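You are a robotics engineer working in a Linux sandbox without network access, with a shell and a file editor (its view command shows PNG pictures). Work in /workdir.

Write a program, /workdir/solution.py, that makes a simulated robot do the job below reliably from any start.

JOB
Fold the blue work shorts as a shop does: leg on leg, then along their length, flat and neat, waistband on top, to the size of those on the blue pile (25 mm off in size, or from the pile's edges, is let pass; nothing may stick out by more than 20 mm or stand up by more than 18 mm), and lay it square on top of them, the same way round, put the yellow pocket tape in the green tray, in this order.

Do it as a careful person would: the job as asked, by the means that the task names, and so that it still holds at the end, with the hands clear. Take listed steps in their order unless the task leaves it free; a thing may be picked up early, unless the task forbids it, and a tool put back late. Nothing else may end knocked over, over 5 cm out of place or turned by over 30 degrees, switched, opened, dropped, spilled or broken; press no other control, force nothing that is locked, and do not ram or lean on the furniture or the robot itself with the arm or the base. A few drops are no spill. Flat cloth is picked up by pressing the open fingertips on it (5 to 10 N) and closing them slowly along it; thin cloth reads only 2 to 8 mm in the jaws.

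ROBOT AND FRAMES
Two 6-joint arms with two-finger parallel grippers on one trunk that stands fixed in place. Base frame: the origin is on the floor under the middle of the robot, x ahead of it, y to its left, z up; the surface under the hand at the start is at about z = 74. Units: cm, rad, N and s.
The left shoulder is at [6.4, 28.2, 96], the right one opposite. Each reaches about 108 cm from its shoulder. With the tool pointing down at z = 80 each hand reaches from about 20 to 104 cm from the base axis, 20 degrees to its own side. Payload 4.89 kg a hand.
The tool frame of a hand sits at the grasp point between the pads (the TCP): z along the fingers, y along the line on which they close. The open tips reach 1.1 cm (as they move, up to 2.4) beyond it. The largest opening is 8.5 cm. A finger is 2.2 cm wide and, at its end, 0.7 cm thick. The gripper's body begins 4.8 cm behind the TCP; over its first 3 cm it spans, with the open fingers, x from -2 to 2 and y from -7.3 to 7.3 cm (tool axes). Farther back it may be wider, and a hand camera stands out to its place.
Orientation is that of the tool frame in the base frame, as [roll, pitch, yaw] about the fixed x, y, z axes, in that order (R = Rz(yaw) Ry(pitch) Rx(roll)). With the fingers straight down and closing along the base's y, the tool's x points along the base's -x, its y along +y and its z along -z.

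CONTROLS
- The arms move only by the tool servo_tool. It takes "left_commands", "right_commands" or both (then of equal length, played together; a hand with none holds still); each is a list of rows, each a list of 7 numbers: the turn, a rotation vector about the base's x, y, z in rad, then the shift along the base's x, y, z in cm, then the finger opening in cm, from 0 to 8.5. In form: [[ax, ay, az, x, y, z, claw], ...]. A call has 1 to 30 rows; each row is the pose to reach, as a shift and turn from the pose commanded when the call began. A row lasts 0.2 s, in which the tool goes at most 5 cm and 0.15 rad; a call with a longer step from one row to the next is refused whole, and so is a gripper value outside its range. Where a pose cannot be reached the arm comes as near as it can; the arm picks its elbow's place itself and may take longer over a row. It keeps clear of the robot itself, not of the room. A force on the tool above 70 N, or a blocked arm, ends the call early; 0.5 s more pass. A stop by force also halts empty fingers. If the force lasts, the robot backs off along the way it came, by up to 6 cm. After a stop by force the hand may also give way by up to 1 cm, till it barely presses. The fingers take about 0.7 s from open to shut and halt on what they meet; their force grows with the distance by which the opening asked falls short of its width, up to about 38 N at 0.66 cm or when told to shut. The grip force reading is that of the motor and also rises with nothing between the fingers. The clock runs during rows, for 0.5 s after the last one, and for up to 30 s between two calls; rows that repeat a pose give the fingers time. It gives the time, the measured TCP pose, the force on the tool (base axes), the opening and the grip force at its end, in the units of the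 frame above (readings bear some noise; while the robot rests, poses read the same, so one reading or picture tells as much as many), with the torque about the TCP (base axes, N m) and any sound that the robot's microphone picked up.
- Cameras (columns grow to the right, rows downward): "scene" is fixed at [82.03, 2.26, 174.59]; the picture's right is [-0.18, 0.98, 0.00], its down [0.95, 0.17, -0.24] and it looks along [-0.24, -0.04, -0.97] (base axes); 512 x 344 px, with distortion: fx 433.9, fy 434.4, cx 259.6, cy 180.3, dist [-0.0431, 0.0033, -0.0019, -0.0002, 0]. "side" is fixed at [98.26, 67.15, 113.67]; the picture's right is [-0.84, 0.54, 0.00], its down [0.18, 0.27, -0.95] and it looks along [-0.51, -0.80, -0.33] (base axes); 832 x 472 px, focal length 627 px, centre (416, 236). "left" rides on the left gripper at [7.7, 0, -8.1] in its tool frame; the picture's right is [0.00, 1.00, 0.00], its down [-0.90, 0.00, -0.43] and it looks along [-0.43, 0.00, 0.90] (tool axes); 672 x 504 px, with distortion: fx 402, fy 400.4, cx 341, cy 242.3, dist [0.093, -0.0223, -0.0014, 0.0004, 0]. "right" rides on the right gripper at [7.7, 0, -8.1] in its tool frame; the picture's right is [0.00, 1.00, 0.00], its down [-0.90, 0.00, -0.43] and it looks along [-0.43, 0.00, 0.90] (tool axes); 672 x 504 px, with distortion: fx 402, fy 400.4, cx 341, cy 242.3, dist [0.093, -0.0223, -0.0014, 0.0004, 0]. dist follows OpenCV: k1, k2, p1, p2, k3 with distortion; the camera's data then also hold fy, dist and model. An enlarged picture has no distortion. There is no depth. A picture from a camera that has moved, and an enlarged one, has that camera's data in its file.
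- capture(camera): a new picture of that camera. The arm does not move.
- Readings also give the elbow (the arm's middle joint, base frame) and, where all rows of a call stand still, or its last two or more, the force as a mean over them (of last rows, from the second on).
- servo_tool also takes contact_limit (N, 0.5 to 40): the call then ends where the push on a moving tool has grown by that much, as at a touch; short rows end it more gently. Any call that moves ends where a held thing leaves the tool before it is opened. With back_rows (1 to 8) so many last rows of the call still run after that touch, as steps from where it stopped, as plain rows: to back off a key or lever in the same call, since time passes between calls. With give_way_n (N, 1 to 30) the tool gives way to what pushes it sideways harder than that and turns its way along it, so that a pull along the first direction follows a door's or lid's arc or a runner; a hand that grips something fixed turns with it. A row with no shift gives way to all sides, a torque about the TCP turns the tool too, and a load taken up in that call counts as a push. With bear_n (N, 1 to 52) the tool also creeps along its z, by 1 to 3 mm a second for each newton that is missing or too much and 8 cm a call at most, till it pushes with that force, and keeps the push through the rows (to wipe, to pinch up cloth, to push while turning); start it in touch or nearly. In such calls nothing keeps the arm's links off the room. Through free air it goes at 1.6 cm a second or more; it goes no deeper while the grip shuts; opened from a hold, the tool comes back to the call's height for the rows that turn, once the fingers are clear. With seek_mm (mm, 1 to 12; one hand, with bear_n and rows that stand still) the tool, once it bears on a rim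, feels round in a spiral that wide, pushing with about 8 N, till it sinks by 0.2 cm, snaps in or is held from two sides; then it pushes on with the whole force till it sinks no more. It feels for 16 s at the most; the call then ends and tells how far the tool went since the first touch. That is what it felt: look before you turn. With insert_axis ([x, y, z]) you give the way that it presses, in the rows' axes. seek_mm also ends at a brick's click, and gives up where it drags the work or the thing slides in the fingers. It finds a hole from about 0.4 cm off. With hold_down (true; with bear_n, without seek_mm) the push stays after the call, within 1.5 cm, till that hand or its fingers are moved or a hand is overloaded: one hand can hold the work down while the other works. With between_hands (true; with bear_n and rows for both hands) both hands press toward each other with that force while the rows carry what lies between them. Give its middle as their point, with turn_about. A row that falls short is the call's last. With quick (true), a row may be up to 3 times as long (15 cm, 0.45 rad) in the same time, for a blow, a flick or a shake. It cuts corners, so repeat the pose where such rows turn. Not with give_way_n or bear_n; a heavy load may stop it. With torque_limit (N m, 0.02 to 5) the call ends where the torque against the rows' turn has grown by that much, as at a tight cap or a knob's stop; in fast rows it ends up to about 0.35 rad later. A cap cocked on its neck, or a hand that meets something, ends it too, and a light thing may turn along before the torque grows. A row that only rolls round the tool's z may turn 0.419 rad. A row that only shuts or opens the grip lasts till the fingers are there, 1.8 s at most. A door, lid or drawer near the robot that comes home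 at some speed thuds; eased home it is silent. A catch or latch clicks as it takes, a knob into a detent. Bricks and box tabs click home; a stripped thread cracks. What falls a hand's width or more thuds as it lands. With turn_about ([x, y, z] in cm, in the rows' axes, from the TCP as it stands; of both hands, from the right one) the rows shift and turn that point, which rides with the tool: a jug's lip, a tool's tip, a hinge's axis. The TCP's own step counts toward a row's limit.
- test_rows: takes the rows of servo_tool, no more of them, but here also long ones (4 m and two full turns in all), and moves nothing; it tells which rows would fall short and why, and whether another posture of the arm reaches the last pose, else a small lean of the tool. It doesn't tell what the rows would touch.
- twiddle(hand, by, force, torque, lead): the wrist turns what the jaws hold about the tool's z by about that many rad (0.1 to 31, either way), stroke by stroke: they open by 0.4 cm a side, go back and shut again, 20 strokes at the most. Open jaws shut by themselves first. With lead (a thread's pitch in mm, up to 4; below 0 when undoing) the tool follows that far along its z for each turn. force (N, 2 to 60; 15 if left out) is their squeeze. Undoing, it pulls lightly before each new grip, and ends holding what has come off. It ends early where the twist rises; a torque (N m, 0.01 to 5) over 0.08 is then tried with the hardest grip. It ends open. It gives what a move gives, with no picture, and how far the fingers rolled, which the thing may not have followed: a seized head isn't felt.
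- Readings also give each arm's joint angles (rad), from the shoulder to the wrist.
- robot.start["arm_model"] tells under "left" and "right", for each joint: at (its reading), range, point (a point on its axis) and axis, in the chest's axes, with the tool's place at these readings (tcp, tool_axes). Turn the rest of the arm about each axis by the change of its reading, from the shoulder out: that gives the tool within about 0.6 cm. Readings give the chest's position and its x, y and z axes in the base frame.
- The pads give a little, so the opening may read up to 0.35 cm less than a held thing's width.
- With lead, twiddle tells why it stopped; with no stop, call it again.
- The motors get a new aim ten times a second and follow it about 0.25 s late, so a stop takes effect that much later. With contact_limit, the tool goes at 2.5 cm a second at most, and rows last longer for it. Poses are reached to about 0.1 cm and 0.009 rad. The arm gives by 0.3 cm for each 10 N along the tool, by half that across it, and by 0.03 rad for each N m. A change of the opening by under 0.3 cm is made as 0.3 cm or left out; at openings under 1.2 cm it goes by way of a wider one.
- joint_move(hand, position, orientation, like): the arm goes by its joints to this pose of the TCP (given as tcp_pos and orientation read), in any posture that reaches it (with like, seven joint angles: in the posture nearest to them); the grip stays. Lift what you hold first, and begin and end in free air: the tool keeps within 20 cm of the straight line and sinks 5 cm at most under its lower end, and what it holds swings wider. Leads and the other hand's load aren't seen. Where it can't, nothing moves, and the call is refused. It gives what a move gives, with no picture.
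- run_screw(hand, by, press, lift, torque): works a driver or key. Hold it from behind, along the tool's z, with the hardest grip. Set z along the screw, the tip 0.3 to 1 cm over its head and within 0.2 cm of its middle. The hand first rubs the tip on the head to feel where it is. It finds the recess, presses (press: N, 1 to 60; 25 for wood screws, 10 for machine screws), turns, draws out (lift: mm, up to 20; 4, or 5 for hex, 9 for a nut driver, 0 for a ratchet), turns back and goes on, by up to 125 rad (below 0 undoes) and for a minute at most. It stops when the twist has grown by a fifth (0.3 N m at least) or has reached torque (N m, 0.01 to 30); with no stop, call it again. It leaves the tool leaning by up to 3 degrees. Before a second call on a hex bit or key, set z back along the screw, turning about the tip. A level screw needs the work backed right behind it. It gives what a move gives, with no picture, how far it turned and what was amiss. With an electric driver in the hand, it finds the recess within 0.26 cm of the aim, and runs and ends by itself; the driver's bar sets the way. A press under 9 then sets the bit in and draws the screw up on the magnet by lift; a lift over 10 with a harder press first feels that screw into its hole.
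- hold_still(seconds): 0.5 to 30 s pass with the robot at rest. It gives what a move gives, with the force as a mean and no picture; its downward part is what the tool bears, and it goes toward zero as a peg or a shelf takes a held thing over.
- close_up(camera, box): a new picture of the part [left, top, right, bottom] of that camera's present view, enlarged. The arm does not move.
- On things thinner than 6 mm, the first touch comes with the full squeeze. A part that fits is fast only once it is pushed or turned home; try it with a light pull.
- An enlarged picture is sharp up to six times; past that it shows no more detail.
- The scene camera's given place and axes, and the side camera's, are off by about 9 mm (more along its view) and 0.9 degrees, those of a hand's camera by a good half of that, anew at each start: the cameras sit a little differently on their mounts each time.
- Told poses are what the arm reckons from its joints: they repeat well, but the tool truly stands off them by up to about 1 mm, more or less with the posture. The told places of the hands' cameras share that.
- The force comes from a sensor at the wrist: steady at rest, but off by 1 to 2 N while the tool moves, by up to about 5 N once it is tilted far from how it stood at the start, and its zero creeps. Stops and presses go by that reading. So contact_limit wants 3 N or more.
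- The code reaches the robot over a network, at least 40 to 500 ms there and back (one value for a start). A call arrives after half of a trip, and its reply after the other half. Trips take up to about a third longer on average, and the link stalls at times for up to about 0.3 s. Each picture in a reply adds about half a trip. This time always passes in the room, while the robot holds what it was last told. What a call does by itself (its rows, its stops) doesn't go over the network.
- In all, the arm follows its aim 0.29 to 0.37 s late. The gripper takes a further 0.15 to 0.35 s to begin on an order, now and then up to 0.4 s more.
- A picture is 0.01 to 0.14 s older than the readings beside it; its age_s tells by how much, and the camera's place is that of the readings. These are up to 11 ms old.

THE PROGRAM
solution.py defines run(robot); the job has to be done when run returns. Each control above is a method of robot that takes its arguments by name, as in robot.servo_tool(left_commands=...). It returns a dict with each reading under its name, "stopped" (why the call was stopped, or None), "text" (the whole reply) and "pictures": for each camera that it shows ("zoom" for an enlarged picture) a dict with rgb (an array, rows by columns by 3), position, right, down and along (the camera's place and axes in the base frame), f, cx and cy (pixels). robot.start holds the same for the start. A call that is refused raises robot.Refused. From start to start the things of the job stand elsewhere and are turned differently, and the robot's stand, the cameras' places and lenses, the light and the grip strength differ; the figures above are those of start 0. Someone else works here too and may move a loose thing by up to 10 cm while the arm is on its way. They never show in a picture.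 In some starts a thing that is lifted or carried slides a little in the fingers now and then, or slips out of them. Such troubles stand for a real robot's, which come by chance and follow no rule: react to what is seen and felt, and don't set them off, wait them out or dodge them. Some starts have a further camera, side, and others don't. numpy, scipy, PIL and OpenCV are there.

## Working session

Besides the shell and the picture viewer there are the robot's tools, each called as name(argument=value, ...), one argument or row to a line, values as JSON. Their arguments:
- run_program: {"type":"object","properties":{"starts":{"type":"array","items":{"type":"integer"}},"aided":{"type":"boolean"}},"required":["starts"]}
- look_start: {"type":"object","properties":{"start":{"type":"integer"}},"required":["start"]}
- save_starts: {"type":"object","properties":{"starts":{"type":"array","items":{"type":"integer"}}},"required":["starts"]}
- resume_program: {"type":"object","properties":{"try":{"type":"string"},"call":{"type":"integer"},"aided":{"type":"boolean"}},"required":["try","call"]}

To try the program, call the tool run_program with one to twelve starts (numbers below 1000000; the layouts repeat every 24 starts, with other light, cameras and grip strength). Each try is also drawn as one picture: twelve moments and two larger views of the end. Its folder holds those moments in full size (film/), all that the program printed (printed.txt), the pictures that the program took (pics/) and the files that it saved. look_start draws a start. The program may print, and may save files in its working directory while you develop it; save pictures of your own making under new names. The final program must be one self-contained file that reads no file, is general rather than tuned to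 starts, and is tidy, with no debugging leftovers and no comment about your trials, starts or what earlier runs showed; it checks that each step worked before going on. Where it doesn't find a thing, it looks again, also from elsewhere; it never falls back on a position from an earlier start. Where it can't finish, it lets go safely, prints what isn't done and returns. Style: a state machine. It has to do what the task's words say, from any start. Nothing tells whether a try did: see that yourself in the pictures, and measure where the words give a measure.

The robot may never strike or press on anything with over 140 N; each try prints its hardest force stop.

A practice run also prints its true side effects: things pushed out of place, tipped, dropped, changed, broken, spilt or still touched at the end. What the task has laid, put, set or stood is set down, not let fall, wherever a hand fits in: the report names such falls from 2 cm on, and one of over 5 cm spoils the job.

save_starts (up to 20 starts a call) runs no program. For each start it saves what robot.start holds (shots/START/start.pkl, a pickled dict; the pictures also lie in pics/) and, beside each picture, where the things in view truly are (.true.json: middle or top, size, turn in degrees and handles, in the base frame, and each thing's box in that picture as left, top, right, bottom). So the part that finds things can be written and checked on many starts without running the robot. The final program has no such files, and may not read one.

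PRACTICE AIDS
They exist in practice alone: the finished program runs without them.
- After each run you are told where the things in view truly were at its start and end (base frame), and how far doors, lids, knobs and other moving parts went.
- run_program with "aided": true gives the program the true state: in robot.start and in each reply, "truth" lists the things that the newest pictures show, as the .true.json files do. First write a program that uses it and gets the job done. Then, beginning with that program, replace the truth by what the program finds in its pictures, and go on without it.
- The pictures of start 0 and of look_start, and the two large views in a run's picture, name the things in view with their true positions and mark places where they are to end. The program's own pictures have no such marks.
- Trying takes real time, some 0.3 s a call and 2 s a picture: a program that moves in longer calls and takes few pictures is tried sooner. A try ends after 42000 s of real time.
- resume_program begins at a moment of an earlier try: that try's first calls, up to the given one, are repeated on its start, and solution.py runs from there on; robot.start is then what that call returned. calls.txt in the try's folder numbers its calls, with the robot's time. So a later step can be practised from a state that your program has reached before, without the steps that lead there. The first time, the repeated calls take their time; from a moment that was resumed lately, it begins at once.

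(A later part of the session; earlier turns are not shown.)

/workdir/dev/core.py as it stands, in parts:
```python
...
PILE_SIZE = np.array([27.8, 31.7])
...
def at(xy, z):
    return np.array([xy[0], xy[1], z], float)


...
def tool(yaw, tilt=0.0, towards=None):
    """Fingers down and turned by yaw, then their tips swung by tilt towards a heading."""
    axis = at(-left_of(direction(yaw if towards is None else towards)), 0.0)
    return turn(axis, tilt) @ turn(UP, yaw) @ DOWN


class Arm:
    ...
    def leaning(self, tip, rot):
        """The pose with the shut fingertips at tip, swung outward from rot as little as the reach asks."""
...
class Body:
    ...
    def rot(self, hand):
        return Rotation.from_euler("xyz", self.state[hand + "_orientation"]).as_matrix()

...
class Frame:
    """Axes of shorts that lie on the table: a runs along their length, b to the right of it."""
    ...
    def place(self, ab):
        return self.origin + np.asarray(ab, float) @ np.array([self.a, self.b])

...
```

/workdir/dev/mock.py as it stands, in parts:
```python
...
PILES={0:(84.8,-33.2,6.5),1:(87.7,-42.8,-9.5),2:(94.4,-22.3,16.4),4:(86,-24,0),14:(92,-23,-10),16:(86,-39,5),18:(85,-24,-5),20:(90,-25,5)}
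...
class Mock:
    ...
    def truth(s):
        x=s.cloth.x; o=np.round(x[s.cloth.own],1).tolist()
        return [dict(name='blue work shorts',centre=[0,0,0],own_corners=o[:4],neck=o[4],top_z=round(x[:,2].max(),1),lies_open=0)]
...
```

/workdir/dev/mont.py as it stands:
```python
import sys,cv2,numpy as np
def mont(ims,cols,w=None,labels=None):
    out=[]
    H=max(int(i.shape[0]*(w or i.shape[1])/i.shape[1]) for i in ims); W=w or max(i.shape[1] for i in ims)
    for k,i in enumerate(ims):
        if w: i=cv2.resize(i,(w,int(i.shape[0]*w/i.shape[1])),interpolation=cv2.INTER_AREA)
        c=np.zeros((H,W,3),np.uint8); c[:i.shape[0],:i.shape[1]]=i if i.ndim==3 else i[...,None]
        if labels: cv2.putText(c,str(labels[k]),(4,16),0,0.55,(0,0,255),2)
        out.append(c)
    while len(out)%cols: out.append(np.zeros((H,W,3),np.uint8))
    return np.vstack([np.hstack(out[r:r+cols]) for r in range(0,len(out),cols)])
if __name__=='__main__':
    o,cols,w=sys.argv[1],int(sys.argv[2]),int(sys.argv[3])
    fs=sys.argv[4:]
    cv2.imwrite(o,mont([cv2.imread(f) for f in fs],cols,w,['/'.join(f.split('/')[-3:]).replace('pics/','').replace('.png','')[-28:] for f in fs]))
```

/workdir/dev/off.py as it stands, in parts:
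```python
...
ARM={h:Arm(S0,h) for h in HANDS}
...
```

```bash
cd /workdir/dev; cat dbg.py e5.py
```

```text
import time, pickle, traceback
np.set_printoptions(precision=1, suppress=True, linewidth=220)
T0 = time.time()
LOG = open('log.txt', 'w')
def log(*a): print(*a, file=LOG, flush=True)
def r1(v): return np.round(np.array(v, float), 1).tolist()
class Spy:
    """dev only: logs every call"""
    def __init__(s, robot):
        s.r = robot; s.start = robot.start; s.Refused = robot.Refused; s.n = 0; s.last = robot.start; s.truth = robot.start.get('truth'); s.tag = ''; s.known = None
    def shorts(s):
        for t in s.truth or []:
            if 'own_corners' in t: s.known = t
        return s.known
    def __getattr__(s, name):
        def call(**kw):
            r = getattr(s.r, name)(**kw); s.n += 1
            s.truth = r.get('truth', s.truth)
            if name == 'capture':
                p = dict(r['pictures'][kw['camera']]); l = s.last
                p['state'] = {k: v for k, v in l.items() if k.startswith(('left_', 'right_'))}; p['truth'] = s.truth; p['camera'] = kw['camera']; p['tag'] = s.tag
                p['rgb'] = cv2.imencode('.png', p['rgb'])[1]
                pickle.dump(p, open('cap%03d.pkl' % s.n, 'wb'))
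                log('  #%d capture %s %s' % (s.n, kw['camera'], s.tag))
            elif 'left_tcp_pos' in r:
                s.last = r
                n = len(kw.get('left_commands', kw.get('right_commands', [])))
                log('  #%d rows %d wall %.0f t %.1f' % (s.n, n, time.time() - T0, r['time']), (r['stopped'] or '')[:70],
                    *['%s %s F%s o%.2f' % (h[0].upper(), np.array(r[h + '_tcp_pos']), np.array(r[h + '_wrist_force']), r[h + '_opening']) for h in HANDS if h + '_commands' in kw])
                for line in r['text'].split('\n'):
                    if any(w in line for w in ('out of reach', 'short by', 'sound', 'heard', 'slip', 'left the')): log('     !', line[:220])
                t = s.shorts()
                if t: log('       own', t['own_corners'], 'neck', t['neck'], 'top', t['top_z'], 'open', t['lies_open'])
            return r
        return call

# heap x -> W grip, theta, press, final tilt, KM opening
VARIANTS = {76.5: ('bis', 32, 'pos', 45, 4.5), 74.2: ('cross', 32, 'bear', 0, 4.5), 81.3: ('bis', 42, 'bear', 45, 4.5),
            78.3: ('cross', 20, 'pos', 25, 3.5), 79.1: ('bis', 32, 'bear', 55, 6.0), 60.2: ('cross', 42, 'pos', 45, 4.5)}
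class E(Worker):
    def tag(s, t): s.spy.tag = t; log('==', t)
    def snap(s, *cams):
        for c in cams:
            try: s.body.capture(c)
            except s.spy.Refused: pass
    def own(s): return np.array(s.spy.shorts()['own_corners'], float)
    def see(s, pics): s.V = s.views(pics, 0.7); return s.find_shorts(pics)
    def two(s, pair, inset, slack, yaws=None):
        options = []
        for cs in (pair, pair[::-1]):
            got = {h: s.pinch_at(h, c[0] + inset * c[1], heading(c[1]), slack) for h, c in zip(HANDS, cs)}
            if all(got.values()):
                gap = s.body.gap({h: g.pose for h, g in got.items()})
                if gap > -1: options.append((sum(g.cost for g in got.values()) + 10 * max(6 - gap, 0) + 0.3 * abs(wrap(heading(cs[0][0] - cs[1][0]) - 90)), got))
        return min(options, key=lambda o: o[0]) if options else None
    def firm_pinch(s, pinches, how, lift):
        b = s.body; poses = {h: p.pose for h, p in pinches.items()}; log('gap', b.gap(poses), {h: (p.cost, round(p.yaw)) for h, p in pinches.items()})
        m = s.travel({h: s.above(h, p, 11.0) for h, p in poses.items()})
        m.to({h: s.above(h, p, 2.5) for h, p in poses.items()}, step=4.3).to({h: s.above(h, p, 0.3 if how == 'bear' else 0.0) for h, p in poses.items()}, rows=2)
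        s.run_move(m)
        if how == 'bear':
            m = b.move().to({h: Pose() for h in poses}, rows=3).to({h: Pose(grip=0.0) for h in poses}, rows=6).to({h: Pose() for h in poses}, rows=2); log(m.play(bear_n=7.0)); log(b.state['text'][:700])
        else: s.run_move(b.move().shift(poses, 0.2 * UP, grip=0.0, rows=5).shift(poses, 0.2 * UP, rows=4))
        s.snap('left', 'right'); s.note_twist(pinches)
        return b.move().shift(HANDS, lift * UP, step=2.5)
    def go(s):
        b = s.body; k = s.spy.shorts()['centre'][0]
        wgrip, theta, press, ftilt, kmopen = VARIANTS.get(round(k, 1), getattr(s.spy.r, 'variant', None) or VARIANTS[76.5]); theta, ftilt, kmopen = float(theta), float(ftilt), float(kmopen)
        log(wgrip, theta, press, ftilt, kmopen); print(wgrip, theta, press, ftilt, kmopen)
        s.tag('survey'); s.find_shorts(s.survey_table()); log('pile', s.pile.origin, s.pile.yaw, 'tray', s.tray, 'tape', s.tape)
        s.tag('tape'); spot = s.parking_place(); yaw = s.table.yaw; log('spot', spot)
        s.take_tape('left', yaw)
        m = s.carry_tape('left', spot, yaw).to({'left': s.tape_pose('left', spot, yaw, s.TAPE_Z + 0.05)}, rows=2).wait(1)
        m.shift(['left'], 0.1 * UP, grip=7.0).wait(3); s.tape = spot
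        s.tag('heap'); mask = s.find_shorts(s.look({'left': b.viewpoint('left', Grid.XY[s.shorts].mean(0) - (2, 0), 52.0), 'right': s.aside('right')}, m)[:1])
        tip, inw, _ = min(corners(mask, 5.0), key=lambda c: c[2] + 3 * c[0] @ s.table.inward)
        p = s.pinch_at('left', tip + 3.0 * inw, heading(inw), 45)
        s.tag('pinch1'); ok = s.pinch({'left': p}); log(tip, inw, 'ok', ok)
        F = s.plan_lay(56.0, 48.0, 38.0); log('lay2', F.origin, F.yaw)
        m = b.move().to({'left': s.held_at('left', at(p.pose.pos, 107.6), p.yaw)}, step=6.0)
        m.to({'left': s.held_at('left', at(F.place((16.0, 22.0)), TABLE_Z + 61.8), p.yaw)}, step=6.0).wait(2)
        s.tag('tail'); end = F.place((16.0, -25.0))
        m.to({'left': s.held_at('left', at(end, TABLE_Z + 24.6), F.yaw)}, step=5.0)
        pic, = s.look({'right': b.viewpoint('right', F.place((16.0, 10.0)), 48.0)}, m)
        mask = s.find_shorts([pic]); line = Grid.outline(mask); line = line[(line - end) @ F.b > 8.0]
        tip = line[np.argmax(np.linalg.norm(line - end, axis=1))]; inw = inward_at(mask, tip)
        for depth in (3.0, 5.0):
            p = s.pinch_at('right', tip + depth * inw, heading(inw), 45)
            s.tag('pinch2'); ok = s.pinch({'right': p}); log(tip, inw, 'ok', ok); log(b.state['text'][:900])
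            if ok: break
        s.twist = {'left': -90.0, 'right': p.yaw - F.yaw - 90.0}
        for attempt in range(4):
            s.tag('stretch2'); H = 39.8 if not attempt else 46.0
            s.run_move(b.move().to(s.pair(s.abreast(F, s.farthest(F, 68.0, H, H + 5.0) - 22.0, min(s.span(), 56.0), H), 25.0), step=6.0))
            span = s.tighten(70.0); log('span', span)
            s.tag('lay2'); m = s.let_go(s.lay(F, span - 1.5, H), HANDS); held = [m.end(h).tip[:2] for h in HANDS]
            mask = s.see(s.look_over(F.place((14.0, 0.0)), m)); r = find_waist(s.V, mask); log('waist', r[0], r[2:])
            if r[0] > 1.2: break
            own = s.own(); cs = corners(mask, 3.0); ws = [min(cs, key=lambda c: dist(c[0], w[:2])) for w in own[2:]]; log('ws', ws)
            if max(dist(c[0], w[:2]) for c, w in zip(ws, own[2:])) < 3.5 and dist(ws[0][0], ws[1][0]) > 19:
                ws.sort(key=lambda c: -c[0][1]); r = (1, (*ws, Frame((ws[0][0] + ws[1][0]) / 2, heading(ws[0][0] - ws[1][0]) - 90.0))); log('W by truth'); break
            if attempt == 3: return
            options = []
            for i, c in enumerate(cs):
                for d in cs[:i]:
                    if all(min(dist(e[0], q) for q in held) < 7 for e in (c, d)) or dist(c[0], d[0]) < 25: continue
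                    o = s.two([c, d], 3.0, 30)
                    if o: options.append((dist(c[0], d[0]) - 0.08 * (c[2] + d[2]) - 0.05 * o[0], o[1], c, d))
            o = max(options, key=lambda o: o[0]); s.tag('pinchX'); log(o[0], o[2:], 'ok', s.pinch(o[1], ease=1.0))
        left, right, W = r[1]; log('W', left, right)
        if wgrip == 'bis': got = {h: s.pinch_at(h, c[0] + 3.0 * c[1], heading(c[1]), 30) for h, c in zip(HANDS, (left, right))}
        else: got = {h: s.pinch_at(h, c[0] - 3.2 * W.a + 2.2 * s.arm[h].side * W.b, W.yaw + 90.0, 30) for h, c in zip(HANDS, (left, right))}
        s.tag('pinchW'); log('ok', s.pinch(got, ease=1.3), s.twist)
        F, cost = s.best_frame(np.arange(-60.0, 21.0, 5.0), [(patch((-33, 1), (-22, 22)), 200.0), (patch((-45, -33), (-22, 22)), 6.0)], patch((-70, 1), (-25, 25), 14),
                               [('left', (0, -16), 101), ('right', (0, 16), 101), ('right', (0, 0), 100)], lambda o, yaw: 0.04 * abs(yaw + 10) + 0.15 * np.maximum(80 - o[:, 0], 0))
        log('lay3', F.origin, F.yaw, cost)
        s.tag('stretchW'); path, run = s.longest_drape(s.abreast(F, 0.0, min(s.span(), 28.0), 0.7), F.yaw, 46.0, 64.0); log('run', run)
        m = b.move().shift(HANDS, 9.0 * UP); s.run_move(s.carry(m, path[0], 6.0)); span = s.tighten(40.0); log('span', span); s.snap('side')
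        s.tag('lay3'); path, run = s.longest_drape(s.abreast(F, 0.0, span - 0.8, 0.7), F.yaw, 46.0, run)
        m = s.let_go(s.follow(b.move(), path), HANDS); mask = s.see(s.look_over(F.place((-22.0, 0.0)), m, 56.0)); s.snap('side')
        guess = Frame(F.place((2.5, 0.0)), F.yaw); seats = [find_seat(v, mask, guess) for v in s.V]; log('seats', [q and (q[0].origin, q[0].yaw, q[1:]) for q in seats]); seats = [q for q in seats if q]
        r = find_waist(s.V, mask); log('waist', r[0], r[2:], r[1] and r[1][2].origin)
        S = Frame(np.mean([q[0].origin for q in seats], 0), np.mean([q[0].yaw for q in seats])) if seats else guess
        rise = np.mean([q[1] for q in seats]) if seats else RISE; rise = rise if 25 < rise < 30 else RISE
        cb = S.local(r[1][2].origin)[1] if r[0] > 1.1 else S.local(guess.origin)[1] / 2; log('rise', rise, 'cb', cb)
        s.tag('pinchCK'); got = {'right': s.pinch_at('right', S.place((-2.6, cb)), S.yaw), 'left': s.pinch_at('left', S.place((2.4 - rise, 0.0)), S.yaw)}
        m = s.firm_pinch(got, press, 8.0); span = s.span() + 0.3; log('span', span, s.twist)
        cloth = Frame((0, 0), theta - 90.0); K = np.array([-2.6 - span, 2.0]); loc = lambda ab: Frame((0, 0), 0).local(cloth.place(np.asarray(ab, float) - K))
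        shape = loc(along_outline(HALF_SHORTS, 3.0)); band = loc(patch((-32, -22), (0, 29), 6))
        G, cost = s.best_frame(np.arange(-45.0, 31.0, 5.0), [(band, 300.0), (shape, 60.0)], np.vstack([shape, shape - (15, 0), shape - (30, 0)]),
                               [('left', (0, 0), 100), ('right', loc((-2.6, 2.0)), 101), ('right', loc((-27, 25)), 96)], lambda o, yaw: 0.04 * abs(yaw - 10) + 0.15 * np.maximum(74 - o[:, 0], 0))
        log('lay4', G.origin, G.yaw, cost); ends = {'left': at(G.origin, TABLE_Z + 1.0), 'right': at(G.place(loc((-2.6, 2.0))), TABLE_Z + 1.0)}
        path, run = s.longest_drape(ends, G.yaw, 34.0, 50.0); log('run', run, 'gaps', [round(b.gap(p)) for p in path])
        s.tag('hangCK'); s.run_move(s.carry(m.shift(HANDS, 14.0 * UP), path[0], 5.0)); s.snap('side', 'scene')
        D = Frame((0, 0), G.yaw + theta - 90.0); D = Frame(G.origin - D.place(K), D.yaw)
        s.tag('lay4'); m = s.let_go(s.follow(b.move(), path[1:]), HANDS, 4.0); mask = s.see(s.look_over(D.place((-23.0, 14.0)), m, 52.0)); s.snap('side')
        for _ in range(2):
            aa = np.arange(-26.0, -3.9, 2.0); bb = [10.0 - edge_along(mask, D.place((a, 10.0)), -D.b, 16.0) for a in aa]; slope, off = np.polyfit(aa, bb, 1); log('side', np.array(bb))
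            D = Frame(D.place((0.0, off)), D.yaw - np.degrees(np.arctan(slope)))
        ee = [edge_along(mask, D.place((-10.0, v)), D.a, 18.0) - 10.0 for v in (2, 3, 4, 5, 8, 12, 16)]; D = Frame(D.place((np.clip(np.median(ee[:3]), -2, 2), 0.0)), D.yaw)
        width = 10.0 + edge_along(mask, D.place((-27.6, 10.0)), D.b, 25.0); log('doubled', D.origin, D.yaw, 'waist edge', np.array(ee), 'width', width)
        s.tag('pinchKM'); b0, b1 = 2.8, width - 2.8
        got = {'left': s.pinch_at('left', D.place((-27.6, b0)), D.yaw + 90.0, 0, 0.3, kmopen), 'right': s.pinch_at('right', D.place((-27.6, b1)), D.yaw + 90.0, 0, 0.3, kmopen)}
        m = s.firm_pinch(got, press, 8.0); span = s.span(); P = s.pile; log('span', span, s.twist)
        ends = {'left': at(P.place((2.0, b0)), PILE_TOP + 1.3), 'right': at(P.place((2.0, b0 + span)), PILE_TOP + 1.3)}
        path, run = s.longest_drape(ends, P.yaw + 180.0, 25.0, 30.0, tilt=ftilt, towards=P.yaw, hover=1.0); log('run', run, 'gaps', [round(b.gap(p)) for p in path])
        s.tag('hangKM'); m.shift(HANDS, 22.0 * UP, step=4.0); s.run_move(s.carry(m, path[0], 4.0).wait(2)); s.snap('side', 'scene')
        s.tag('onpile'); s.run_move(s.follow(b.move(), path[1:])); s.snap('side', 'left', 'right')
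        s.tag('release'); m = b.move().to({h: Pose(b.pos(h) + 0.05 * UP, None, 2.6 if ftilt > 30 else 4.0) for h in HANDS}, rows=2).wait(3)
        m.to({h: Pose(m.end(h).pos - 5.0 * m.end(h).rot[:, 2]) for h in HANDS}, step=2.5)
        s.look({'right': b.viewpoint('right', P.place((13.0, 15.0)), 44.0), 'left': gaze(at(P.place((-6.0, -34.0)), TABLE_Z + 22.0), at(P.place((12.0, 10.0)), PILE_TOP))}, m); s.snap('side', 'scene')
        print('end', s.spy.shorts(), 'pile', P.origin, P.yaw); log(s.spy.truth)
        s.tag('pat'); m = s.travel({'left': s.aside('left')})
        for v in (4.0, 23.0):
            pose = s.held_at('right', at(P.place((1.5, v)), PILE_TOP + 1.3), P.yaw + 90.0)._replace(grip=0.0)
            s.run_move(s.travel({'right': s.above('right', pose, 6.0)}, m).to({'right': pose}, step=2.0).wait(2)); m = b.move()
        s.look({'right': b.viewpoint('right', P.place((13.0, 15.0)), 44.0)}); s.snap('side'); print('patted', s.spy.shorts())
def gaze(eye, target):
    sight = unit(target - eye); y = unit(np.cross(UP, sight)); z = turn(y, 15.5) @ sight
    rot = np.column_stack([np.cross(y, z), y, z]); return Pose(eye - rot @ Body.CAMERA, rot, WIDE)
def run(robot):
    spy = Spy(robot); e = E(spy); e.spy = spy
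    try: e.go()
    except Exception: log(traceback.format_exc()); print(traceback.format_exc()[-600:]); e.snap('scene', 'side', 'left', 'right')
```

```bash
cd /workdir/dev; cat mock.py; cat off.py; cat t2.py; ls /workdir /workdir/runs
```

```text
"""kinematic robot + crude one-layer cloth, to catch bugs offline"""
import sys,os,pickle,json,importlib.util,copy
sys.path.insert(0,'/workdir/dev')
import numpy as np, cv2
from scipy.spatial import Delaunay
from scipy.spatial.transform import Rotation
import core as C
from t2 import truth as shot_truth
HALF=[(0,18.8),(4,19),(27,27.2),(46.5,29.7),(46.5,5.5),(28.7,0)]
PILES={0:(84.8,-33.2,6.5),1:(87.7,-42.8,-9.5),2:(94.4,-22.3,16.4),4:(86,-24,0),14:(92,-23,-10),16:(86,-39,5),18:(85,-24,-5),20:(90,-25,5)}
class Refused(Exception): pass
class Cloth:
    def __init__(s,centre,rng):
        poly=np.array(HALF+[(a,-b) for a,b in HALF[-2::-1]],np.float32)
        rim=C.along_outline(poly,3.6); g=np.array([(a,b) for a in np.arange(3,54,3.5) for b in np.arange(-31.5,32,3.5) if cv2.pointPolygonTest(poly,(float(a),float(b)),True)>2])
        s.uv=np.vstack([rim,g]); T=Delaunay(s.uv).simplices
        s.T=np.array([t for t in T if cv2.pointPolygonTest(poly,tuple(map(float,s.uv[t].mean(0))),True)>0.2])
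        E=np.unique(np.sort(np.vstack([s.T[:,[0,1]],s.T[:,[1,2]],s.T[:,[0,2]]]),1),axis=0); s.E=E
        n=len(s.uv); s.L=np.linalg.norm(s.uv[E[:,0]]-s.uv[E[:,1]],axis=1)
        from scipy.sparse import coo_matrix, csgraph
        d=np.linalg.norm(s.uv[:,None]-s.uv,axis=2); mid=(s.uv[:,None]+s.uv)/2
        ok=(d<11)&~((mid[...,0]>29)&(s.uv[:,None,1]*s.uv[None,:,1]<0)); s.geo=csgraph.shortest_path(np.where(ok,d,0))
        s.B=np.argwhere(np.triu(ok&(d>5.5)&(d<7.6))); s.LB=d[s.B[:,0],s.B[:,1]]
        mk=lambda E:coo_matrix((np.r_[np.ones(len(E)),-np.ones(len(E))],(np.r_[E[:,0],E[:,1]],np.r_[np.arange(len(E)),np.arange(len(E))])),(n,len(E))).tocsr()
        s.M=mk(E); s.MB=mk(s.B); s.MT=s.M.T.tocsr(); s.MBT=s.MB.T.tocsr()
        s.own=[np.argmin(np.linalg.norm(s.uv-p,axis=1)) for p in ((46.5,30),(46.5,-30),(0,-18.8),(0,18.8),(0,0))]
        D=Delaunay(s.uv); s.lines=[]
        for q in (np.linspace((4,-18.5),(4,18.5),20),np.linspace((4,0),(28.3,0),14)):
            k=D.find_simplex(q); w=np.einsum('nij,nj->ni',D.transform[k,:2],q-D.transform[k,2]); s.lines.append((D.simplices[k],np.c_[w,1-w.sum(1)]))
        x=s.uv.copy(); z=np.zeros(n)
        for nrm,off in (((0.35,-0.94),16),((-0.9,-0.43),-16),((0.1,1.0),21),((1,-0.2),44)):
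            nrm=C.unit(nrm); dd=x@nrm-off; x=x-2*np.maximum(dd,0)[:,None]*nrm
        x=(x-(x.min(0)+x.max(0))/2)@C.turn(C.UP,180+rng.uniform(-30,30))[:2,:2].T+centre
        s.x=np.c_[x,np.full(n,74.3)]; s.v=np.zeros((n,3)); s.pins={}; s.awake=0
    def step(s,floor,pins,dt=0.0125):
        s.v[:,2]-=981*dt; s.v*=0.985; p=s.x+s.v*dt; fl=floor(s.x); touch=(p[:,2]<fl)&(s.x[:,2]>fl-4)
        p[touch,:2]=s.x[touch,:2]
        for it in range(8):
            d=s.MT@p; l=np.sqrt((d*d).sum(1))+1e-9; p-=s.M@(d*(0.27*(l-s.L)/l)[:,None])
            if it%4==0: d=s.MBT@p; l=np.sqrt((d*d).sum(1))+1e-9; p-=s.MB@(d*(0.006*(l-s.LB)/l)[:,None])
            for i,q in pins:
                p[i]=q; 
                if it%4==3:
                    d=p-q; l=np.sqrt((d*d).sum(1))+1e-9; p-=d*(np.maximum(l-s.geo[i],0)/l)[:,None]
            p[touch,2]=np.maximum(p[touch,2],fl[touch])
        d=p[touch,:2]-s.x[touch,:2]; l=np.linalg.norm(d,axis=1,keepdims=True)+1e-9; p[touch,:2]=s.x[touch,:2]+d*np.maximum(l-0.06,0)/l
        s.v=(p-s.x)/dt; s.v[touch]*=0.3; s.x=p
class Mock:
    Refused=Refused
    def __init__(s,n,variant=None,slips=()):
        s.variant=variant; s.start=st=pickle.load(open(f'/workdir/shots/{n}/start.pkl','rb')); th=shot_truth(n); s.t=0; s.slips=list(slips); s.calls=0
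        tr=th.get('green tray',{'centre':[42.1,-15.2],'yaw':-135}); s.tray=C.Frame(tr['centre'][:2],tr['yaw']+90)
        p=th.get('pile'); c=(*p['centre'][:2],p['yaw']+90) if p else PILES[n]; s.pile=C.Frame(C.Frame(c[:2],c[2]).place(-C.PILE_SIZE/2),c[2])
        s.tape=np.array(th['yellow pocket tape']['centre']); s.cloth=Cloth(np.array(th['blue work shorts']['centre'][:2]),np.random.default_rng(n))
        s.table=s.tray.place([(-8.5,24.5),(53,24.5),(53,-85.5),(-8.5,-85.5)])
        s.floor=np.where(C.Grid.fill(s.pile.place(C.PILE_OUTLINE)),77.5,np.where(C.Grid.fill(s.table),74.3,0.0))
        s.arm={h:C.Arm(st,h) for h in C.HANDS}; s.P={h:np.array(st[h+'_tcp_pos']) for h in C.HANDS}
        s.R={h:Rotation.from_euler('xyz',st[h+'_orientation']).as_matrix() for h in C.HANDS}; s.G={h:8.5 for h in C.HANDS}; s.held={}; s.cam=copy.deepcopy(st['pictures']); s.warn=[]
        st['truth']=s.truth(); s.film=[]
    def truth(s):
        x=s.cloth.x; o=np.round(x[s.cloth.own],1).tolist()
        return [dict(name='blue work shorts',centre=[0,0,0],own_corners=o[:4],neck=o[4],top_z=round(x[:,2].max(),1),lies_open=0)]
    def reply(s,stopped=None):
        r=dict(time=s.t,stopped=stopped,text='',truth=s.truth(),pictures={})
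        for h in C.HANDS:
            k=s.held.get(h); r.update({h+'_tcp_pos':s.P[h].tolist(),h+'_orientation':Rotation.from_matrix(s.R[h]).as_euler('xyz').tolist(),h+'_wrist_force':[0,0,0],h+'_finger_force':0,
               h+'_opening':s.G[h] if k is None else 4.8 if k=='tape' else 0.48*k[1]})
        return r
    def hold_still(s,seconds): s.t+=seconds+0.5; return s.reply()
    def servo_tool(s,quick=False,contact_limit=None,bear_n=None,**kw):
        s.calls+=1; rows={h:np.array(kw[h+'_commands']) for h in C.HANDS if h+'_commands' in kw}; base={h:(s.P[h].copy(),s.R[h].copy()) for h in rows}; n=len(next(iter(rows.values()))); s.t+=1.1
        for r in rows.values():
            d=np.diff(np.vstack([np.zeros(7),r]),axis=0); k=3 if quick else 1
            if len(r)!=n or n>30 or np.linalg.norm(d[:,3:6],axis=1).max()>5*k or np.linalg.norm(d[:,:3],axis=1).max()>0.15*k+0.01 or r[:,6].min()<0 or r[:,6].max()>8.5 or np.isnan(r).any(): raise Refused(str(d))
        for i in range(n):
            old={h:s.P[h]+1.8*s.R[h][:,2] for h in C.HANDS}; dt=0.2
            for h,r in rows.items():
                p=base[h][0]+r[i,3:6]; R=Rotation.from_rotvec(r[i,:3]).as_matrix()@base[h][1]
                if contact_limit: dt=max(dt,C.dist(p,s.P[h])/2.5)
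                if not s.arm[h].reaches(p,R,0.0): s.warn.append(f'call {s.calls} row {i} {h} unreachable {p.round(0)}')
                low=min((p+R@q)[2] for q in ([0,7.3,-4.8],[0,-7.3,-4.8],[10,0,-8.1]))
                if low<75: s.warn.append(f'call {s.calls} row {i} {h} body low {low:.1f}')
                s.P[h],s.R[h],s.G[h]=p,R,r[i,6]; tip=p+1.8*R[:,2]
                if h in s.held and s.G[h]>(5.2 if s.held[h]=='tape' else 1.5):
                    if s.held[h]=='tape': s.tape[2]=75.4
                    del s.held[h]
                elif h not in s.held and s.G[h]<4.6 and C.dist(s.tape[:2],p[:2])<1.5 and p[2]<78: s.held[h]='tape'
                elif h not in s.held and s.G[h]<0.1:
                    d=np.linalg.norm(s.cloth.x-tip,axis=1); idx=[]
                    for j in np.argsort(d):
                        if d[j]<2.8 and all(s.cloth.geo[j,q]>9 for q in idx): idx.append(j)
                    if idx: s.held[h]=(idx,len(idx))
                if s.held.get(h)=='tape': s.tape=p-[0,0,1.1]
            a,b=(s.arm[h].spheres(s.P[h],s.R[h]) for h in C.HANDS); gap=(np.linalg.norm(a[:,None,:3]-b[:,:3],axis=2)-a[:,None,3]-b[:,3]).min()
            if gap<0: s.warn.append(f'call {s.calls} row {i} gap {gap:.1f}')
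            hc=[h for h in s.held if s.held[h]!='tape']; s.cloth.awake=6 if hc else s.cloth.awake-1; s.t+=dt
            if s.cloth.awake>0:
                for u in np.arange(1,17)/16:
                    s.cloth.step(lambda x:C.Grid.read(s.floor,x[:,:2]),[(j,old[h]+u*(s.P[h]+1.8*s.R[h][:,2]-old[h])) for h in hc for j in s.held[h][0]])
            if s.slips and s.t>s.slips[0] and s.held:
                s.slips.pop(0); h=list(s.held)[-1]
                if s.held.pop(h)=='tape': s.tape[2]=75.4
                for _ in range(80): s.cloth.step(lambda x:C.Grid.read(s.floor,x[:,:2]),[(j,s.P[k]) for k in s.held if s.held[k]!='tape' for j in s.held[k][0]])
                return s.reply('a held thing left the tool')
            if len(hc)==2:
                over=C.dist(s.P['left'],s.P['right'])-min(s.cloth.geo[a,b] for a in s.held['left'][0] for b in s.held['right'][0])
                if contact_limit and over>-1: return s.reply('the force on the tool changed by as much as was asked')
                if over>2.5: s.warn.append(f'call {s.calls} row {i} overstretch {over:.1f}')
        return s.reply()
    def capture(s,camera):
        if camera not in s.cam: raise Refused('no such camera')
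        s.calls+=1; s.t+=0.35; p=dict(s.cam[camera])
        if camera in C.HANDS:
            R=s.R[camera]; p.update(position=s.P[camera]+R@[7.7,0,-8.1],right=R@[0,1,0],down=R@C.unit([-.9,0,-.43]),along=R@C.unit([-.43,0,.9]))
        im=np.zeros_like(p['rgb'])+np.uint8([95,95,100])
        def fill(pts,col):
            px,d=C.project(p,pts)
            if d.min()>3 and np.abs(px).max()<1500: cv2.fillPoly(im,[np.int32(px*8)],col,shift=3)
        flat=lambda q,z:np.c_[q,np.full(len(q),z)]
        for a in np.arange(-8.5,53,6.15):
            for b in np.arange(-85.5,24,5.5): fill(flat(s.tray.place([(a,b),(a+6.15,b),(a+6.15,b+5.5),(a,b+5.5)]),74),(205,192,180))
        fill(flat(s.pile.place(C.along_outline(C.PILE_OUTLINE,3)),76.8),(70,76,92)); fill(flat(s.tray.place([(-4.2,-7),(4.2,-7),(4.2,7),(-4.2,7)]),76),(30,110,45))
        ring=np.array([C.direction(a) for a in range(0,360,30)]); fill(flat(s.tape[:2]+2.5*ring,s.tape[2]+1.2),(215,160,20)); fill(flat(s.tape[:2]+1.3*ring,s.tape[2]+1.2),(35,35,38))
        for t in s.cloth.T[np.argsort(s.cloth.x[s.cloth.T,2].mean(1))]: fill(s.cloth.x[t],(70,76,92))
        for idx,w in s.cloth.lines:
            px,d=C.project(p,(s.cloth.x[idx]*w[...,None]).sum(1))
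            if d.min()>3 and np.abs(px).max()<1500: cv2.polylines(im,[np.int32(px*8)],False,(52,57,70),2,cv2.LINE_AA,3)
        p['rgb']=im; r=s.reply(); r['pictures']={camera:p}
        if camera in C.HANDS: s.film.append(im[::-1,::-1,::-1])
        return r
if __name__=='__main__':
    from mont import mont
    for n in map(int,sys.argv[1].split(',')):
        d=f'/tmp/mock/{n}'; os.makedirs(d,exist_ok=True); os.chdir(d); os.system('rm -f *')
        spec=importlib.util.spec_from_file_location('sol','/workdir/solution.py'); sol=importlib.util.module_from_spec(spec); spec.loader.exec_module(sol)
        m=Mock(n,tuple(sys.argv[2].split(',')) if len(sys.argv)>2 and sys.argv[2]!='-' else None,[float(x) for x in sys.argv[3].split(',')] if len(sys.argv)>3 else ()); sol.run(m)
        print('start',n,'t %.0f'%m.t,'warnings',len(m.warn),m.warn[::max(1,len(m.warn)//5)][:6])
        if m.film: cv2.imwrite('film.png',mont([np.ascontiguousarray(f) for f in m.film[4:]],5,340))
import sys,pickle,glob,re; sys.path.insert(0,'/workdir/dev')
from core import *
from mont import mont
np.set_printoptions(precision=1,suppress=True,linewidth=220)
S0=pickle.load(open('/workdir/shots/3/start.pkl','rb'))
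ARM={h:Arm(S0,h) for h in HANDS}
def cap(f):
    p=pickle.load(open(f,'rb')); p['rgb']=cv2.imdecode(p['rgb'],1); s=p['state']
    p['hidden']=robot_mask(p,p['camera'],{h:(ARM[h],np.array(s[h+'_tcp_pos']),Rotation.from_euler('xyz',s[h+'_orientation']).as_matrix(),s[h+'_opening']) for h in HANDS})
    return p
def caps(run): return sorted(glob.glob(f'/workdir/runs/{run}/**/cap*.pkl',recursive=True))
def show(img):
    "grid image -> robot's view (x up, y left), BGR"
    if img.ndim==2: img=np.dstack([img.astype(np.uint8)*255]*3)
    return np.ascontiguousarray(img.transpose(1,0,2)[::-1,::-1,::-1])
def poly(img,pts,col,closed=True,w=1): cv2.polylines(img,[Grid.cells(pts).reshape(-1,1,2)],closed,col,w)
def dot(img,p,col,r=4): cv2.circle(img,tuple(int(v) for v in Grid.cells(np.asarray(p)[:2])),r,col,-1)
def ortho_of(ps,z=74.7,box=(35,125,-55,65),scale=1,own=True):
    img=np.zeros(Grid.SHAPE+(3,),np.uint8)
    for p in ps:
        v=TopView(p,z); img[v.seen]=v.rgb[v.seen]
    img=(255*(img/255.)**0.7).astype(np.uint8)
    if own:
        for t in ps[-1]['truth'] or []:
            if 'own_corners' in t:
                for k,c in enumerate(t['own_corners']+[t['neck']]): dot(img,c,[(255,0,0),(255,0,0),(0,255,0),(0,255,0),(255,255,0)][k],3)
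    (c0,r0),(c1,r1)=Grid.cells((box[0],box[2])),Grid.cells((box[1],box[3]))
    return show(img[r0:r1,c0:c1])
def groups(run):
    G=[]
    for f in caps(run):
        p=cap(f); p['n']=int(f[-7:-4])
        if G and G[-1][-1]['tag']==p['tag'] and G[-1][-1]['n']==p['n']-1: G[-1].append(p)
        else: G.append([p])
    return G
def raw(p):
    im=(255*(p['rgb']/255.)**0.7).astype(np.uint8)[...,::-1]
    return np.ascontiguousarray(im[::-1,::-1] if p['camera'] in HANDS and np.array(p['down'])[2]>0.3 else im)
def zoom(p,c,half=22,z=75.0,px=18,gain=2.0,ticks=True):
    "top view around c, x up / y left, ticks each 10 cm"
    hx,hy=(half,half) if np.isscalar(half) else half
    X,Y=np.meshgrid(c[0]+hx-np.arange(int(2*hx*px))/px,c[1]+hy-np.arange(int(2*hy*px))/px,indexing='ij')
    ps=p if isinstance(p,list) else [p]; out=np.zeros(X.shape+(3,),np.uint8)
    for q in ps:
        pix,d=project(q,np.dstack([X,Y,np.full(X.shape,z)]))
        ok=cv2.remap(np.uint8(~q['hidden']),pix,None,cv2.INTER_NEAREST).astype(bool)&(d>1)
        if len(ps)==1: ok[:]=True
        out[ok]=cv2.remap(q['rgb'],pix,None,cv2.INTER_CUBIC)[ok]
    im=np.ascontiguousarray((255*(1-np.exp(-gain*out/255.)) /(1-np.exp(-gain))).astype(np.uint8)[...,::-1])
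    if ticks:
        for x in range(0,140,10):
            for y in range(-80,80,10):
                u,v=int((c[1]+hy-y)*px),int((c[0]+hx-x)*px); cv2.drawMarker(im,(u,v),(0,0,255),0,5)
                if 0<v<im.shape[0] and 0<=u<10*px: cv2.putText(im,str(x),(2,v),0,0.4,(0,0,255),1)
                if 0<u<im.shape[1] and 0<=v<10*px: cv2.putText(im,str(y),(u,10),0,0.4,(0,0,255),1)
    for t in ps[-1]['truth'] or []:
        if 'own_corners' in t:
            for k,q in enumerate(t['own_corners']+[t['neck']]): cv2.circle(im,(int((c[1]+hy-q[1])*px),int((c[0]+hx-q[0])*px)),4,[(0,0,255),(0,128,255),(0,255,0),(0,160,0),(0,255,255)][k],-1)
    return im
from off import *
import json,time
def truth(n):
    th={}
    for cam in ('scene','side','left','right'):
        try:
            for t in json.load(open(f'/workdir/shots/{n}/pics/000_{cam}.true.json'))['things']:
                if t['name'].startswith('folded'):
                    if t['centre'][2]>76: th['pile']=t
                elif 'centre' in t: th[t['name']]=t
        except FileNotFoundError: pass
    return th
if __name__=='__main__':
  ims=[]
  for n in (0,1,2,5,6,7,8,9,11,17,22,23):
    P=[cap(f) for f in caps(f'006_start{n}')]; P=[p for p in P if p['camera']!='scene']
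    th=truth(n)
    for p in P:
        for t in p['truth'] or []:
            if 'centre' in t and not t['name'].startswith('folded'): th.setdefault(t['name'],t)
    t0=time.time(); V=[TopView(p) for p in P]; T=Table(V)
    tp=[find_tape(p,T) for p in P]; tr=[find_tray(p,T) for p in P]
    print(n,'t %.1f'%(time.time()-t0),'yaw %.1f'%T.yaw,'near %.1f'%((T.middle-T.half[0]*T.inward)@T.inward),'half',T.half,'left %.1f'%(T.middle@T.across+T.half[1]),
      '| tape err',[ (r[0]-th['yellow pocket tape']['centre'][:2], round(wrap(r[1]-th['yellow pocket tape']['yaw']))) for r in tp if r] if 'yellow pocket tape' in th else tp,
      '| tray',[(r[0]-th['green tray']['centre'][:2],round(r[1])) for r in tr if r] if 'green tray' in th else '?')
    V=[TopView(p,76,T.mask) for p in P]
    c,seen=fuse(V,'cloth'); img=np.zeros(Grid.SHAPE+(3,),np.uint8)
    for v in V: img[v.seen]=v.rgb[v.seen]
    img=np.ascontiguousarray(img); poly(img,Grid.outline(T.mask),(255,0,0))
    for b in Grid.blobs(Grid.morph(c&(T.clearance(Grid.XY)>-1),cv2.MORPH_OPEN,0.5),50): poly(img,Grid.outline(b),(0,255,0))
    ims.append(show(img))
  cv2.imwrite('/workdir/dev/m1.png',mont(ims,4,470))
/workdir:
dev
pics
runs
shots
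solution.py
start0

/workdir/runs:
002_start1
004_start3
005_start15
005_start3
005_start9
006_start0
006_start1
006_start11
006_start17
006_start2
006_start22
006_start23
006_start5
006_start6
006_start7
006_start8
006_start9
007_start12
007_start13
007_start15
007_start16
007_start19
007_start3
```

```bash
cd /workdir/dev; cat core.py skills.py dbg.py e5.py > ../solution.py; time python3 mock.py 3,17 2>&1 | tail -30; grep -v "own\|capture" /tmp/mock/3/log.txt | cut -c1-220 | tail -70
```

```text
bis 32.0 pos 45.0 4.5
end {'name': 'blue work shorts', 'centre': [0, 0, 0], 'own_corners': [[84.5, -43.5, 77.5], [89.8, -40.1, 77.5], [86.2, -44.3, 77.5], [80.7, -34.6, 77.5]], 'neck': [86.2, -27.2, 77.6], 'top_z': np.float64(81.1), 'lies_open': 0} pile [ 72.  -18.7] 0.0741425194506462
patted {'name': 'blue work shorts', 'centre': [0, 0, 0], 'own_corners': [[84.5, -43.5, 77.5], [89.2, -40.0, 77.5], [86.1, -44.1, 77.5], [80.4, -34.8, 77.5]], 'neck': [84.8, -27.0, 77.5], 'top_z': np.float64(81.0), 'lies_open': 0}
start 3 t 157 warnings 63 ['call 33 row 14 overstretch 2.7', 'call 43 row 1 gap -6.1', 'call 46 row 4 gap -6.1', 'call 54 row 3 gap -0.9', 'call 55 row 7 gap -0.9', 'call 58 row 10 gap -0.8']
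bis 32.0 pos 45.0 4.5
Traceback (most recent call last):
  File "/workdir/solution.py", line 1017, in run
    try: e.go()
         ~~~~^^
  File "/workdir/solution.py", line 981, in go
    m = s.firm_pinch(got, press, 8.0); span = s.span() + 0.3; log('span', span, s.twist)
  File "/workdir/solution.py", line 911, in firm_pinch
    b = s.body; poses = {h: p.pose for h, p in pinches.items()}; log('gap', b.gap(poses), {h: (p.cost, round(p.yaw)) for h, p in pinches.items()})
                            ^^^^^^
AttributeError: 'NoneType' object has no attribute 'pose'

start 17 t 74 warnings 11 ['call 25 row 13 overstretch 4.6', 'call 25 row 15 overstretch 4.6', 'call 25 row 17 overstretch 4.6', 'call 25 row 19 overstretch 2.9', 'call 26 row 16 gap -0.5', 'call 29 row 0 gap -0.9']

== stretch2
  #21 rows 6 wall 1 t 44.1  L [ 78.8  37.  116. ] F[0 0 0] o0.48 R [ 78.8  -9.3 116. ] F[0 0 0] o0.96
  #22 rows 12 wall 2 t 47.2 the force on the tool changed by as much as was asked L [ 78.8  41.9 116. ] F[0 0 0] o0.48 R [ 78.8 -14.3 116. ] F[0 0 0] o0.96
span 56.09162709555524
== lay2
  #23 rows 30 wall 2 t 54.3  L [ 68.9  29.  126.4] F[0 0 0] o8.50 R [ 62.8  -6.4 125.5] F[0 0 0] o8.50
waist 0.0 ()
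ws [(array([ 61.5, -17.2]), array([-0.1,  1. ]), 109.4339599609375), (array([79.8,  0.2]), array([-0.9,  0.5]), 146.4150848388672)]
== pinchX
  #26 rows 22 wall 2 t 60.5  L [64.4 43.  83.4] F[0 0 0] o0.48 R [ 61.2 -13.3  83.4] F[0 0 0] o1.44
47.68493691771029 ((array([ 61.5, -17.2]), array([-0.1,  1. ]), 109.4339599609375), (array([64.8, 47. ]), array([-0.1, -1. ]), 98.11319732666016)) ok True
== stretch2
  #27 rows 8 wall 2 t 63.2  L [ 85.   41.8 122.2] F[0 0 0] o0.48 R [ 85.  -14.2 122.2] F[0 0 0] o1.44
  #28 rows 8 wall 2 t 65.0 the force on the tool changed by as much as was asked L [ 85.   43.6 122.2] F[0 0 0] o0.48 R [ 85.  -15.9 122.2] F[0 0 0] o1.44
span 59.499939862135925
== lay2
  #29 rows 30 wall 2 t 72.1  L [ 67.   31.3 120. ] F[0 0 0] o8.00 R [ 61.8  -7.9 119.2] F[0 0 0] o8.00
  #30 rows 2 wall 2 t 73.6  L [ 68.9  29.  126.4] F[0 0 0] o8.50 R [ 62.8  -6.4 125.5] F[0 0 0] o8.50
waist 0.0 ()
ws [(array([ 62.5, -18.2]), array([-0.1,  1. ]), 135.09434509277344), (array([80.8,  4.8]), array([-1. ,  0.1]), 121.50942993164062)]
W by truth
W (array([80.8,  4.8]), array([-1. ,  0.1]), 121.50942993164062) (array([ 62.5, -18.2]), array([-0.1,  1. ]), 135.09434509277344)
== pinchW
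  #33 rows 22 wall 3 t 79.8  L [77.   4.1 83.4] F[0 0 0] o0.48 R [ 62.9 -14.2  83.4] F[0 0 0] o1.92
ok True {'left': np.float64(-60.11332338243591), 'right': np.float64(45.12995865033186)}
lay3 [91. 10.] -10.0 3.441037358586584
== stretchW
run 54.0
  #34 rows 18 wall 3 t 84.5  L [ 39.8  30.8 125.1] F[0 0 0] o0.48 R [ 35.8   8.  125.1] F[0 0 0] o1.92
  #35 rows 9 wall 3 t 86.0 the force on the tool changed by as much as was asked L [ 40.   31.7 125.1] F[0 0 0] o0.48 R [ 35.6   7.1 125.1] F[0 0 0] o1.92
span 25.018252578171758
== lay3
  #37 rows 30 wall 3 t 93.4  L [ 79.5  26.2 108.2] F[0 0 0] o7.38 R [ 73.6  -4.1 108.1] F[0 0 0] o7.38
  #38 rows 4 wall 3 t 95.3  L [ 71.4  28.8 120.4] F[0 0 0] o8.50 R [ 65.6  -4.9 120.2] F[0 0 0] o8.50
seats [(array([92.9,  8. ]), np.float64(-10.409653941369532), (31.6, np.float32(1.0))), (array([92.6,  7.2]), np.float64(-14.118623870284143), (35.6, np.float32(0.95898974)))]
waist 0.0 () None
rise 28.7 cb -1.0187094174871407
== pinchCK
gap -6.0798927173741735 {'right': (30.0, -12), 'left': (0.0, -12)}
  #42 rows 9 wall 3 t 99.3  L [67.1 13.2 76.4] F[0 0 0] o4.50 R [89.9  9.3 76.5] F[0 0 0] o4.50
  #43 rows 9 wall 3 t 102.2  L [67.1 13.2 76.8] F[0 0 0] o0.48 R [89.9  9.3 76.9] F[0 0 0] o0.48
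span 24.69845321217392 {'left': np.float64(-182.39357738781462), 'right': np.float64(-182.39357738781462)}
lay4 [81. 16.] -10.0 0.866854223297689
run 44.0 gaps [3, 3, 3, 3, 3, 3, 3, 3, 3, 3, 3, 3, 3, 3, 3, 4, 5, 7, 7]
== hangCK
  #46 rows 29 wall 4 t 109.8  L [ 37.7  23.6 113.4] F[0 0 0] o0.48 R [ 34.    3.  126.5] F[0 0 0] o0.48
== lay4
  #49 rows 30 wall 4 t 117.6  L [ 73.8  22.8 116.4] F[0 0 0] o8.50 R [ 71.1  -9.2 116.4] F[0 0 0] o8.50
  #50 rows 1 wall 4 t 118.9  L [ 73.8  22.8 116.4] F[0 0 0] o8.50 R [ 71.1  -9.2 116.5] F[0 0 0] o8.50
side [1.5 2.1 2.6 3.1 3.7 3.7 3.4 3.1 2.8 2.6 2.3 1.8]
side [-1.2 -0.6 -0.1  0.4  1.   1.   0.7  0.4  0.1 -0.2 -0.5 -1. ]
doubled [89.9 -8. ] -68.03005006593484 waist edge [-1.3 -1.7 -1.8 -1.9 -3.1 -3.7 -7.4] width 26.7
== pinchKM
gap -0.8877637375187089 {'left': (0.0, 22), 'right': (0.0, 22)}
  #54 rows 8 wall 4 t 122.6  L [77.  16.5 76.7] F[0 0 0] o4.50 R [57.4  8.6 76.7] F[0 0 0] o4.50
  #55 rows 9 wall 4 t 125.5  L [77.  16.5 77.1] F[0 0 0] o0.96 R [57.4  8.6 77.1] F[0 0 0] o0.96
span 21.099917517810777 {'left': np.float64(-0.00010487190838048832), 'right': np.float64(-0.00010487190838404103)}
run 16.0 gaps [5, 4, 3, 3, 3, 3, 3, 3, 3]
== hangKM
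  #58 rows 30 wall 4 t 133.3  L [ 86.9 -17.8 105.6] F[0 0 0] o0.96 R [ 86.  -39.2 106.3] F[0 0 0] o0.96
  #59 rows 6 wall 5 t 135.6  L [ 87.8 -21.2 105.5] F[0 0 0] o0.96 R [ 88.3 -42.6 106.3] F[0 0 0] o0.96
== onpile
  #62 rows 9 wall 5 t 139.2  L [ 72.3 -21.5  80.2] F[0 0 0] o0.96 R [ 72.3 -42.6  80.2] F[0 0 0] o0.96
== release
  #66 rows 18 wall 5 t 145.0  L [70.2  5.  97.3] F[0 0 0] o8.50 R [ 83.  -33.6 108.5] F[0 0 0] o8.50
== pat
  #71 rows 17 wall 5 t 150.9  L [ 44.   46.  116.1] F[0 0 0] o8.50 R [ 73.5 -22.7  81. ] F[0 0 0] o0.96
  #72 rows 9 wall 5 t 153.8  R [ 73.5 -41.7  81. ] F[0 0 0] o0.96
  #73 rows 9 wall 5 t 156.7  R [ 83.  -33.6 108.5] F[0 0 0] o8.50
real	0m8.074s
user	0m8.285s
sys	0m0.316s
```

```bash
cd /workdir/dev; cat > r1.py <<'EOF'
from t2 import *
from mock import PILES
for n in range(24):
    th=truth(n); p=th.get('pile'); 
    try: c=(*p['centre'][:2],p['yaw']+90) if p else PILES[n]
    except KeyError: print(n,'?'); continue
    P=Frame(Frame(c[:2],c[2]).place(-PILE_SIZE/2),c[2])
    out=[]
    for h,b in (('left',2.5),('right',24.5)):
        arm=ARM[h]; r=[]
        for z in (103,96,79):
            best=None
            for a in np.arange(-10,45,1.0):
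                tip=at(P.place((a,b)),z)
                if arm.leaning(tip,tool(P.yaw-90*arm.side)): best=a
            r.append(best)
        tip=at(P.place((2,b)),79); q=arm.leaning(tip,tool(P.yaw-90*arm.side))
        out.append((h,r,q and round(np.degrees(np.arccos(-q.rot[2,2])))))
    print(n,np.array(c),'origin',P.origin,out)
EOF
python3 r1.py | sed 's/np.float64//g'
```

```text
0 [ 84.8 -33.2   6.5] origin [ 69.2 -19. ] [('left', [(27.0), (27.0), (26.0)], 2), ('right', [(43.0), (43.0), (42.0)], 0)]
1 [ 87.7 -42.8  -9.5] origin [ 76.6 -24.9] [('left', [(12.0), (12.0), (11.0)], 23), ('right', [(42.0), (42.0), (41.0)], 0)]
2 [ 94.4 -22.3  16.4] origin [ 76.6 -11. ] [('left', [(28.0), (28.0), (26.0)], 2), ('right', [(31.0), (31.0), (30.0)], 0)]
3 [ 85.7 -34.5   0. ] origin [ 71.8 -18.6] [('left', [(23.0), (23.0), (21.0)], 5), ('right', [(43.0), (43.0), (42.0)], 0)]
4 [ 86 -24   0] origin [72.1 -8.2] [('left', [(29.0), (29.0), (28.0)], 0), ('right', [(42.0), (42.0), (41.0)], 0)]
5 [ 90.5 -31.7   6. ] origin [ 75.  -17.4] [('left', [(22.0), (22.0), (20.0)], 10), ('right', [(37.0), (37.0), (36.0)], 0)]
6 [ 58.4 -33.8  12. ] origin [ 41.5 -21.2] [('left', [(44.0), (44.0), (44.0)], 0), ('right', [(44.0), (44.0), (44.0)], 0)]
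7 [ 59.6 -32.2 -34. ] origin [ 56.9 -11.3] [('left', [(35.0), (35.0), (34.0)], 0), ('right', [(44.0), (44.0), (44.0)], 0)]
8 [ 60.2 -34.6 -37. ] origin [ 58.6 -13.6] [('left', [(32.0), (32.0), (31.0)], 0), ('right', [(44.0), (44.0), (44.0)], 0)]
9 [ 87.7 -30.8  11. ] origin [ 71.  -17.9] [('left', [(28.0), (28.0), (26.0)], 2), ('right', [(39.0), (40.0), (38.0)], 0)]
10 [ 84.1 -39.5  -8. ] origin [ 72.5 -21.9] [('left', [(18.0), (18.0), (17.0)], 12), ('right', [(44.0), (44.0), (44.0)], 0)]
11 [ 65.3 -42.7   5. ] origin [ 50.1 -28.1] [('left', [(40.0), (40.0), (38.0)], 0), ('right', [(44.0), (44.0), (44.0)], 0)]
12 [ 82.1 -37.1 -18. ] origin [ 73.8 -17.7] [('left', [(19.0), (19.0), (18.0)], 8), ('right', [(44.0), (44.0), (44.0)], 0)]
13 [ 84.9 -35.3  -8. ] origin [ 73.3 -17.7] [('left', [(20.0), (21.0), (19.0)], 8), ('right', [(44.0), (44.0), (44.0)], 0)]
14 [ 92 -23 -10] origin [81.1 -5. ] [('left', [(21.0), (21.0), (19.0)], 2), ('right', [(38.0), (39.0), (37.0)], 0)]
15 [ 82.1 -30.8   1. ] origin [ 67.9 -15.2] [('left', [(29.0), (30.0), (28.0)], 0), ('right', [(44.0), (44.0), (44.0)], 0)]
16 [ 86 -39   5] origin [ 70.8 -24.4] [('left', [(21.0), (21.0), (19.0)], 13), ('right', [(42.0), (42.0), (41.0)], 0)]
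17 [ 76.9 -26.6  11. ] origin [ 60.2 -13.7] [('left', [(43.0), (43.0), (41.0)], 0), ('right', [(44.0), (44.0), (44.0)], 0)]
18 [ 85 -24  -5] origin [72.5 -7. ] [('left', [(28.0), (28.0), (27.0)], 0), ('right', [(44.0), (44.0), (43.0)], 0)]
19 [ 85.  -36.7 -16. ] origin [ 76.  -17.6] [('left', [(17.0), (17.0), (16.0)], 10), ('right', [(44.0), (44.0), (44.0)], 0)]
20 [ 90 -25   5] origin [ 74.8 -10.4] [('left', [(26.0), (27.0), (25.0)], 0), ('right', [(37.0), (38.0), (36.0)], 0)]
21 [ 69.5 -34.7   1. ] origin [ 55.3 -19.1] [('left', [(39.0), (40.0), (38.0)], 0), ('right', [(44.0), (44.0), (44.0)], 0)]
22 [ 84.5 -25.3   6. ] origin [ 69. -11.] [('left', [(32.0), (33.0), (31.0)], 0), ('right', [(43.0), (43.0), (42.0)], 0)]
23 [ 91.  -40.9  24. ] origin [ 71.9 -32.1] [('left', [(20.0), (20.0), (17.0)], 28), ('right', [(36.0), (36.0), (35.0)], 0)]
```

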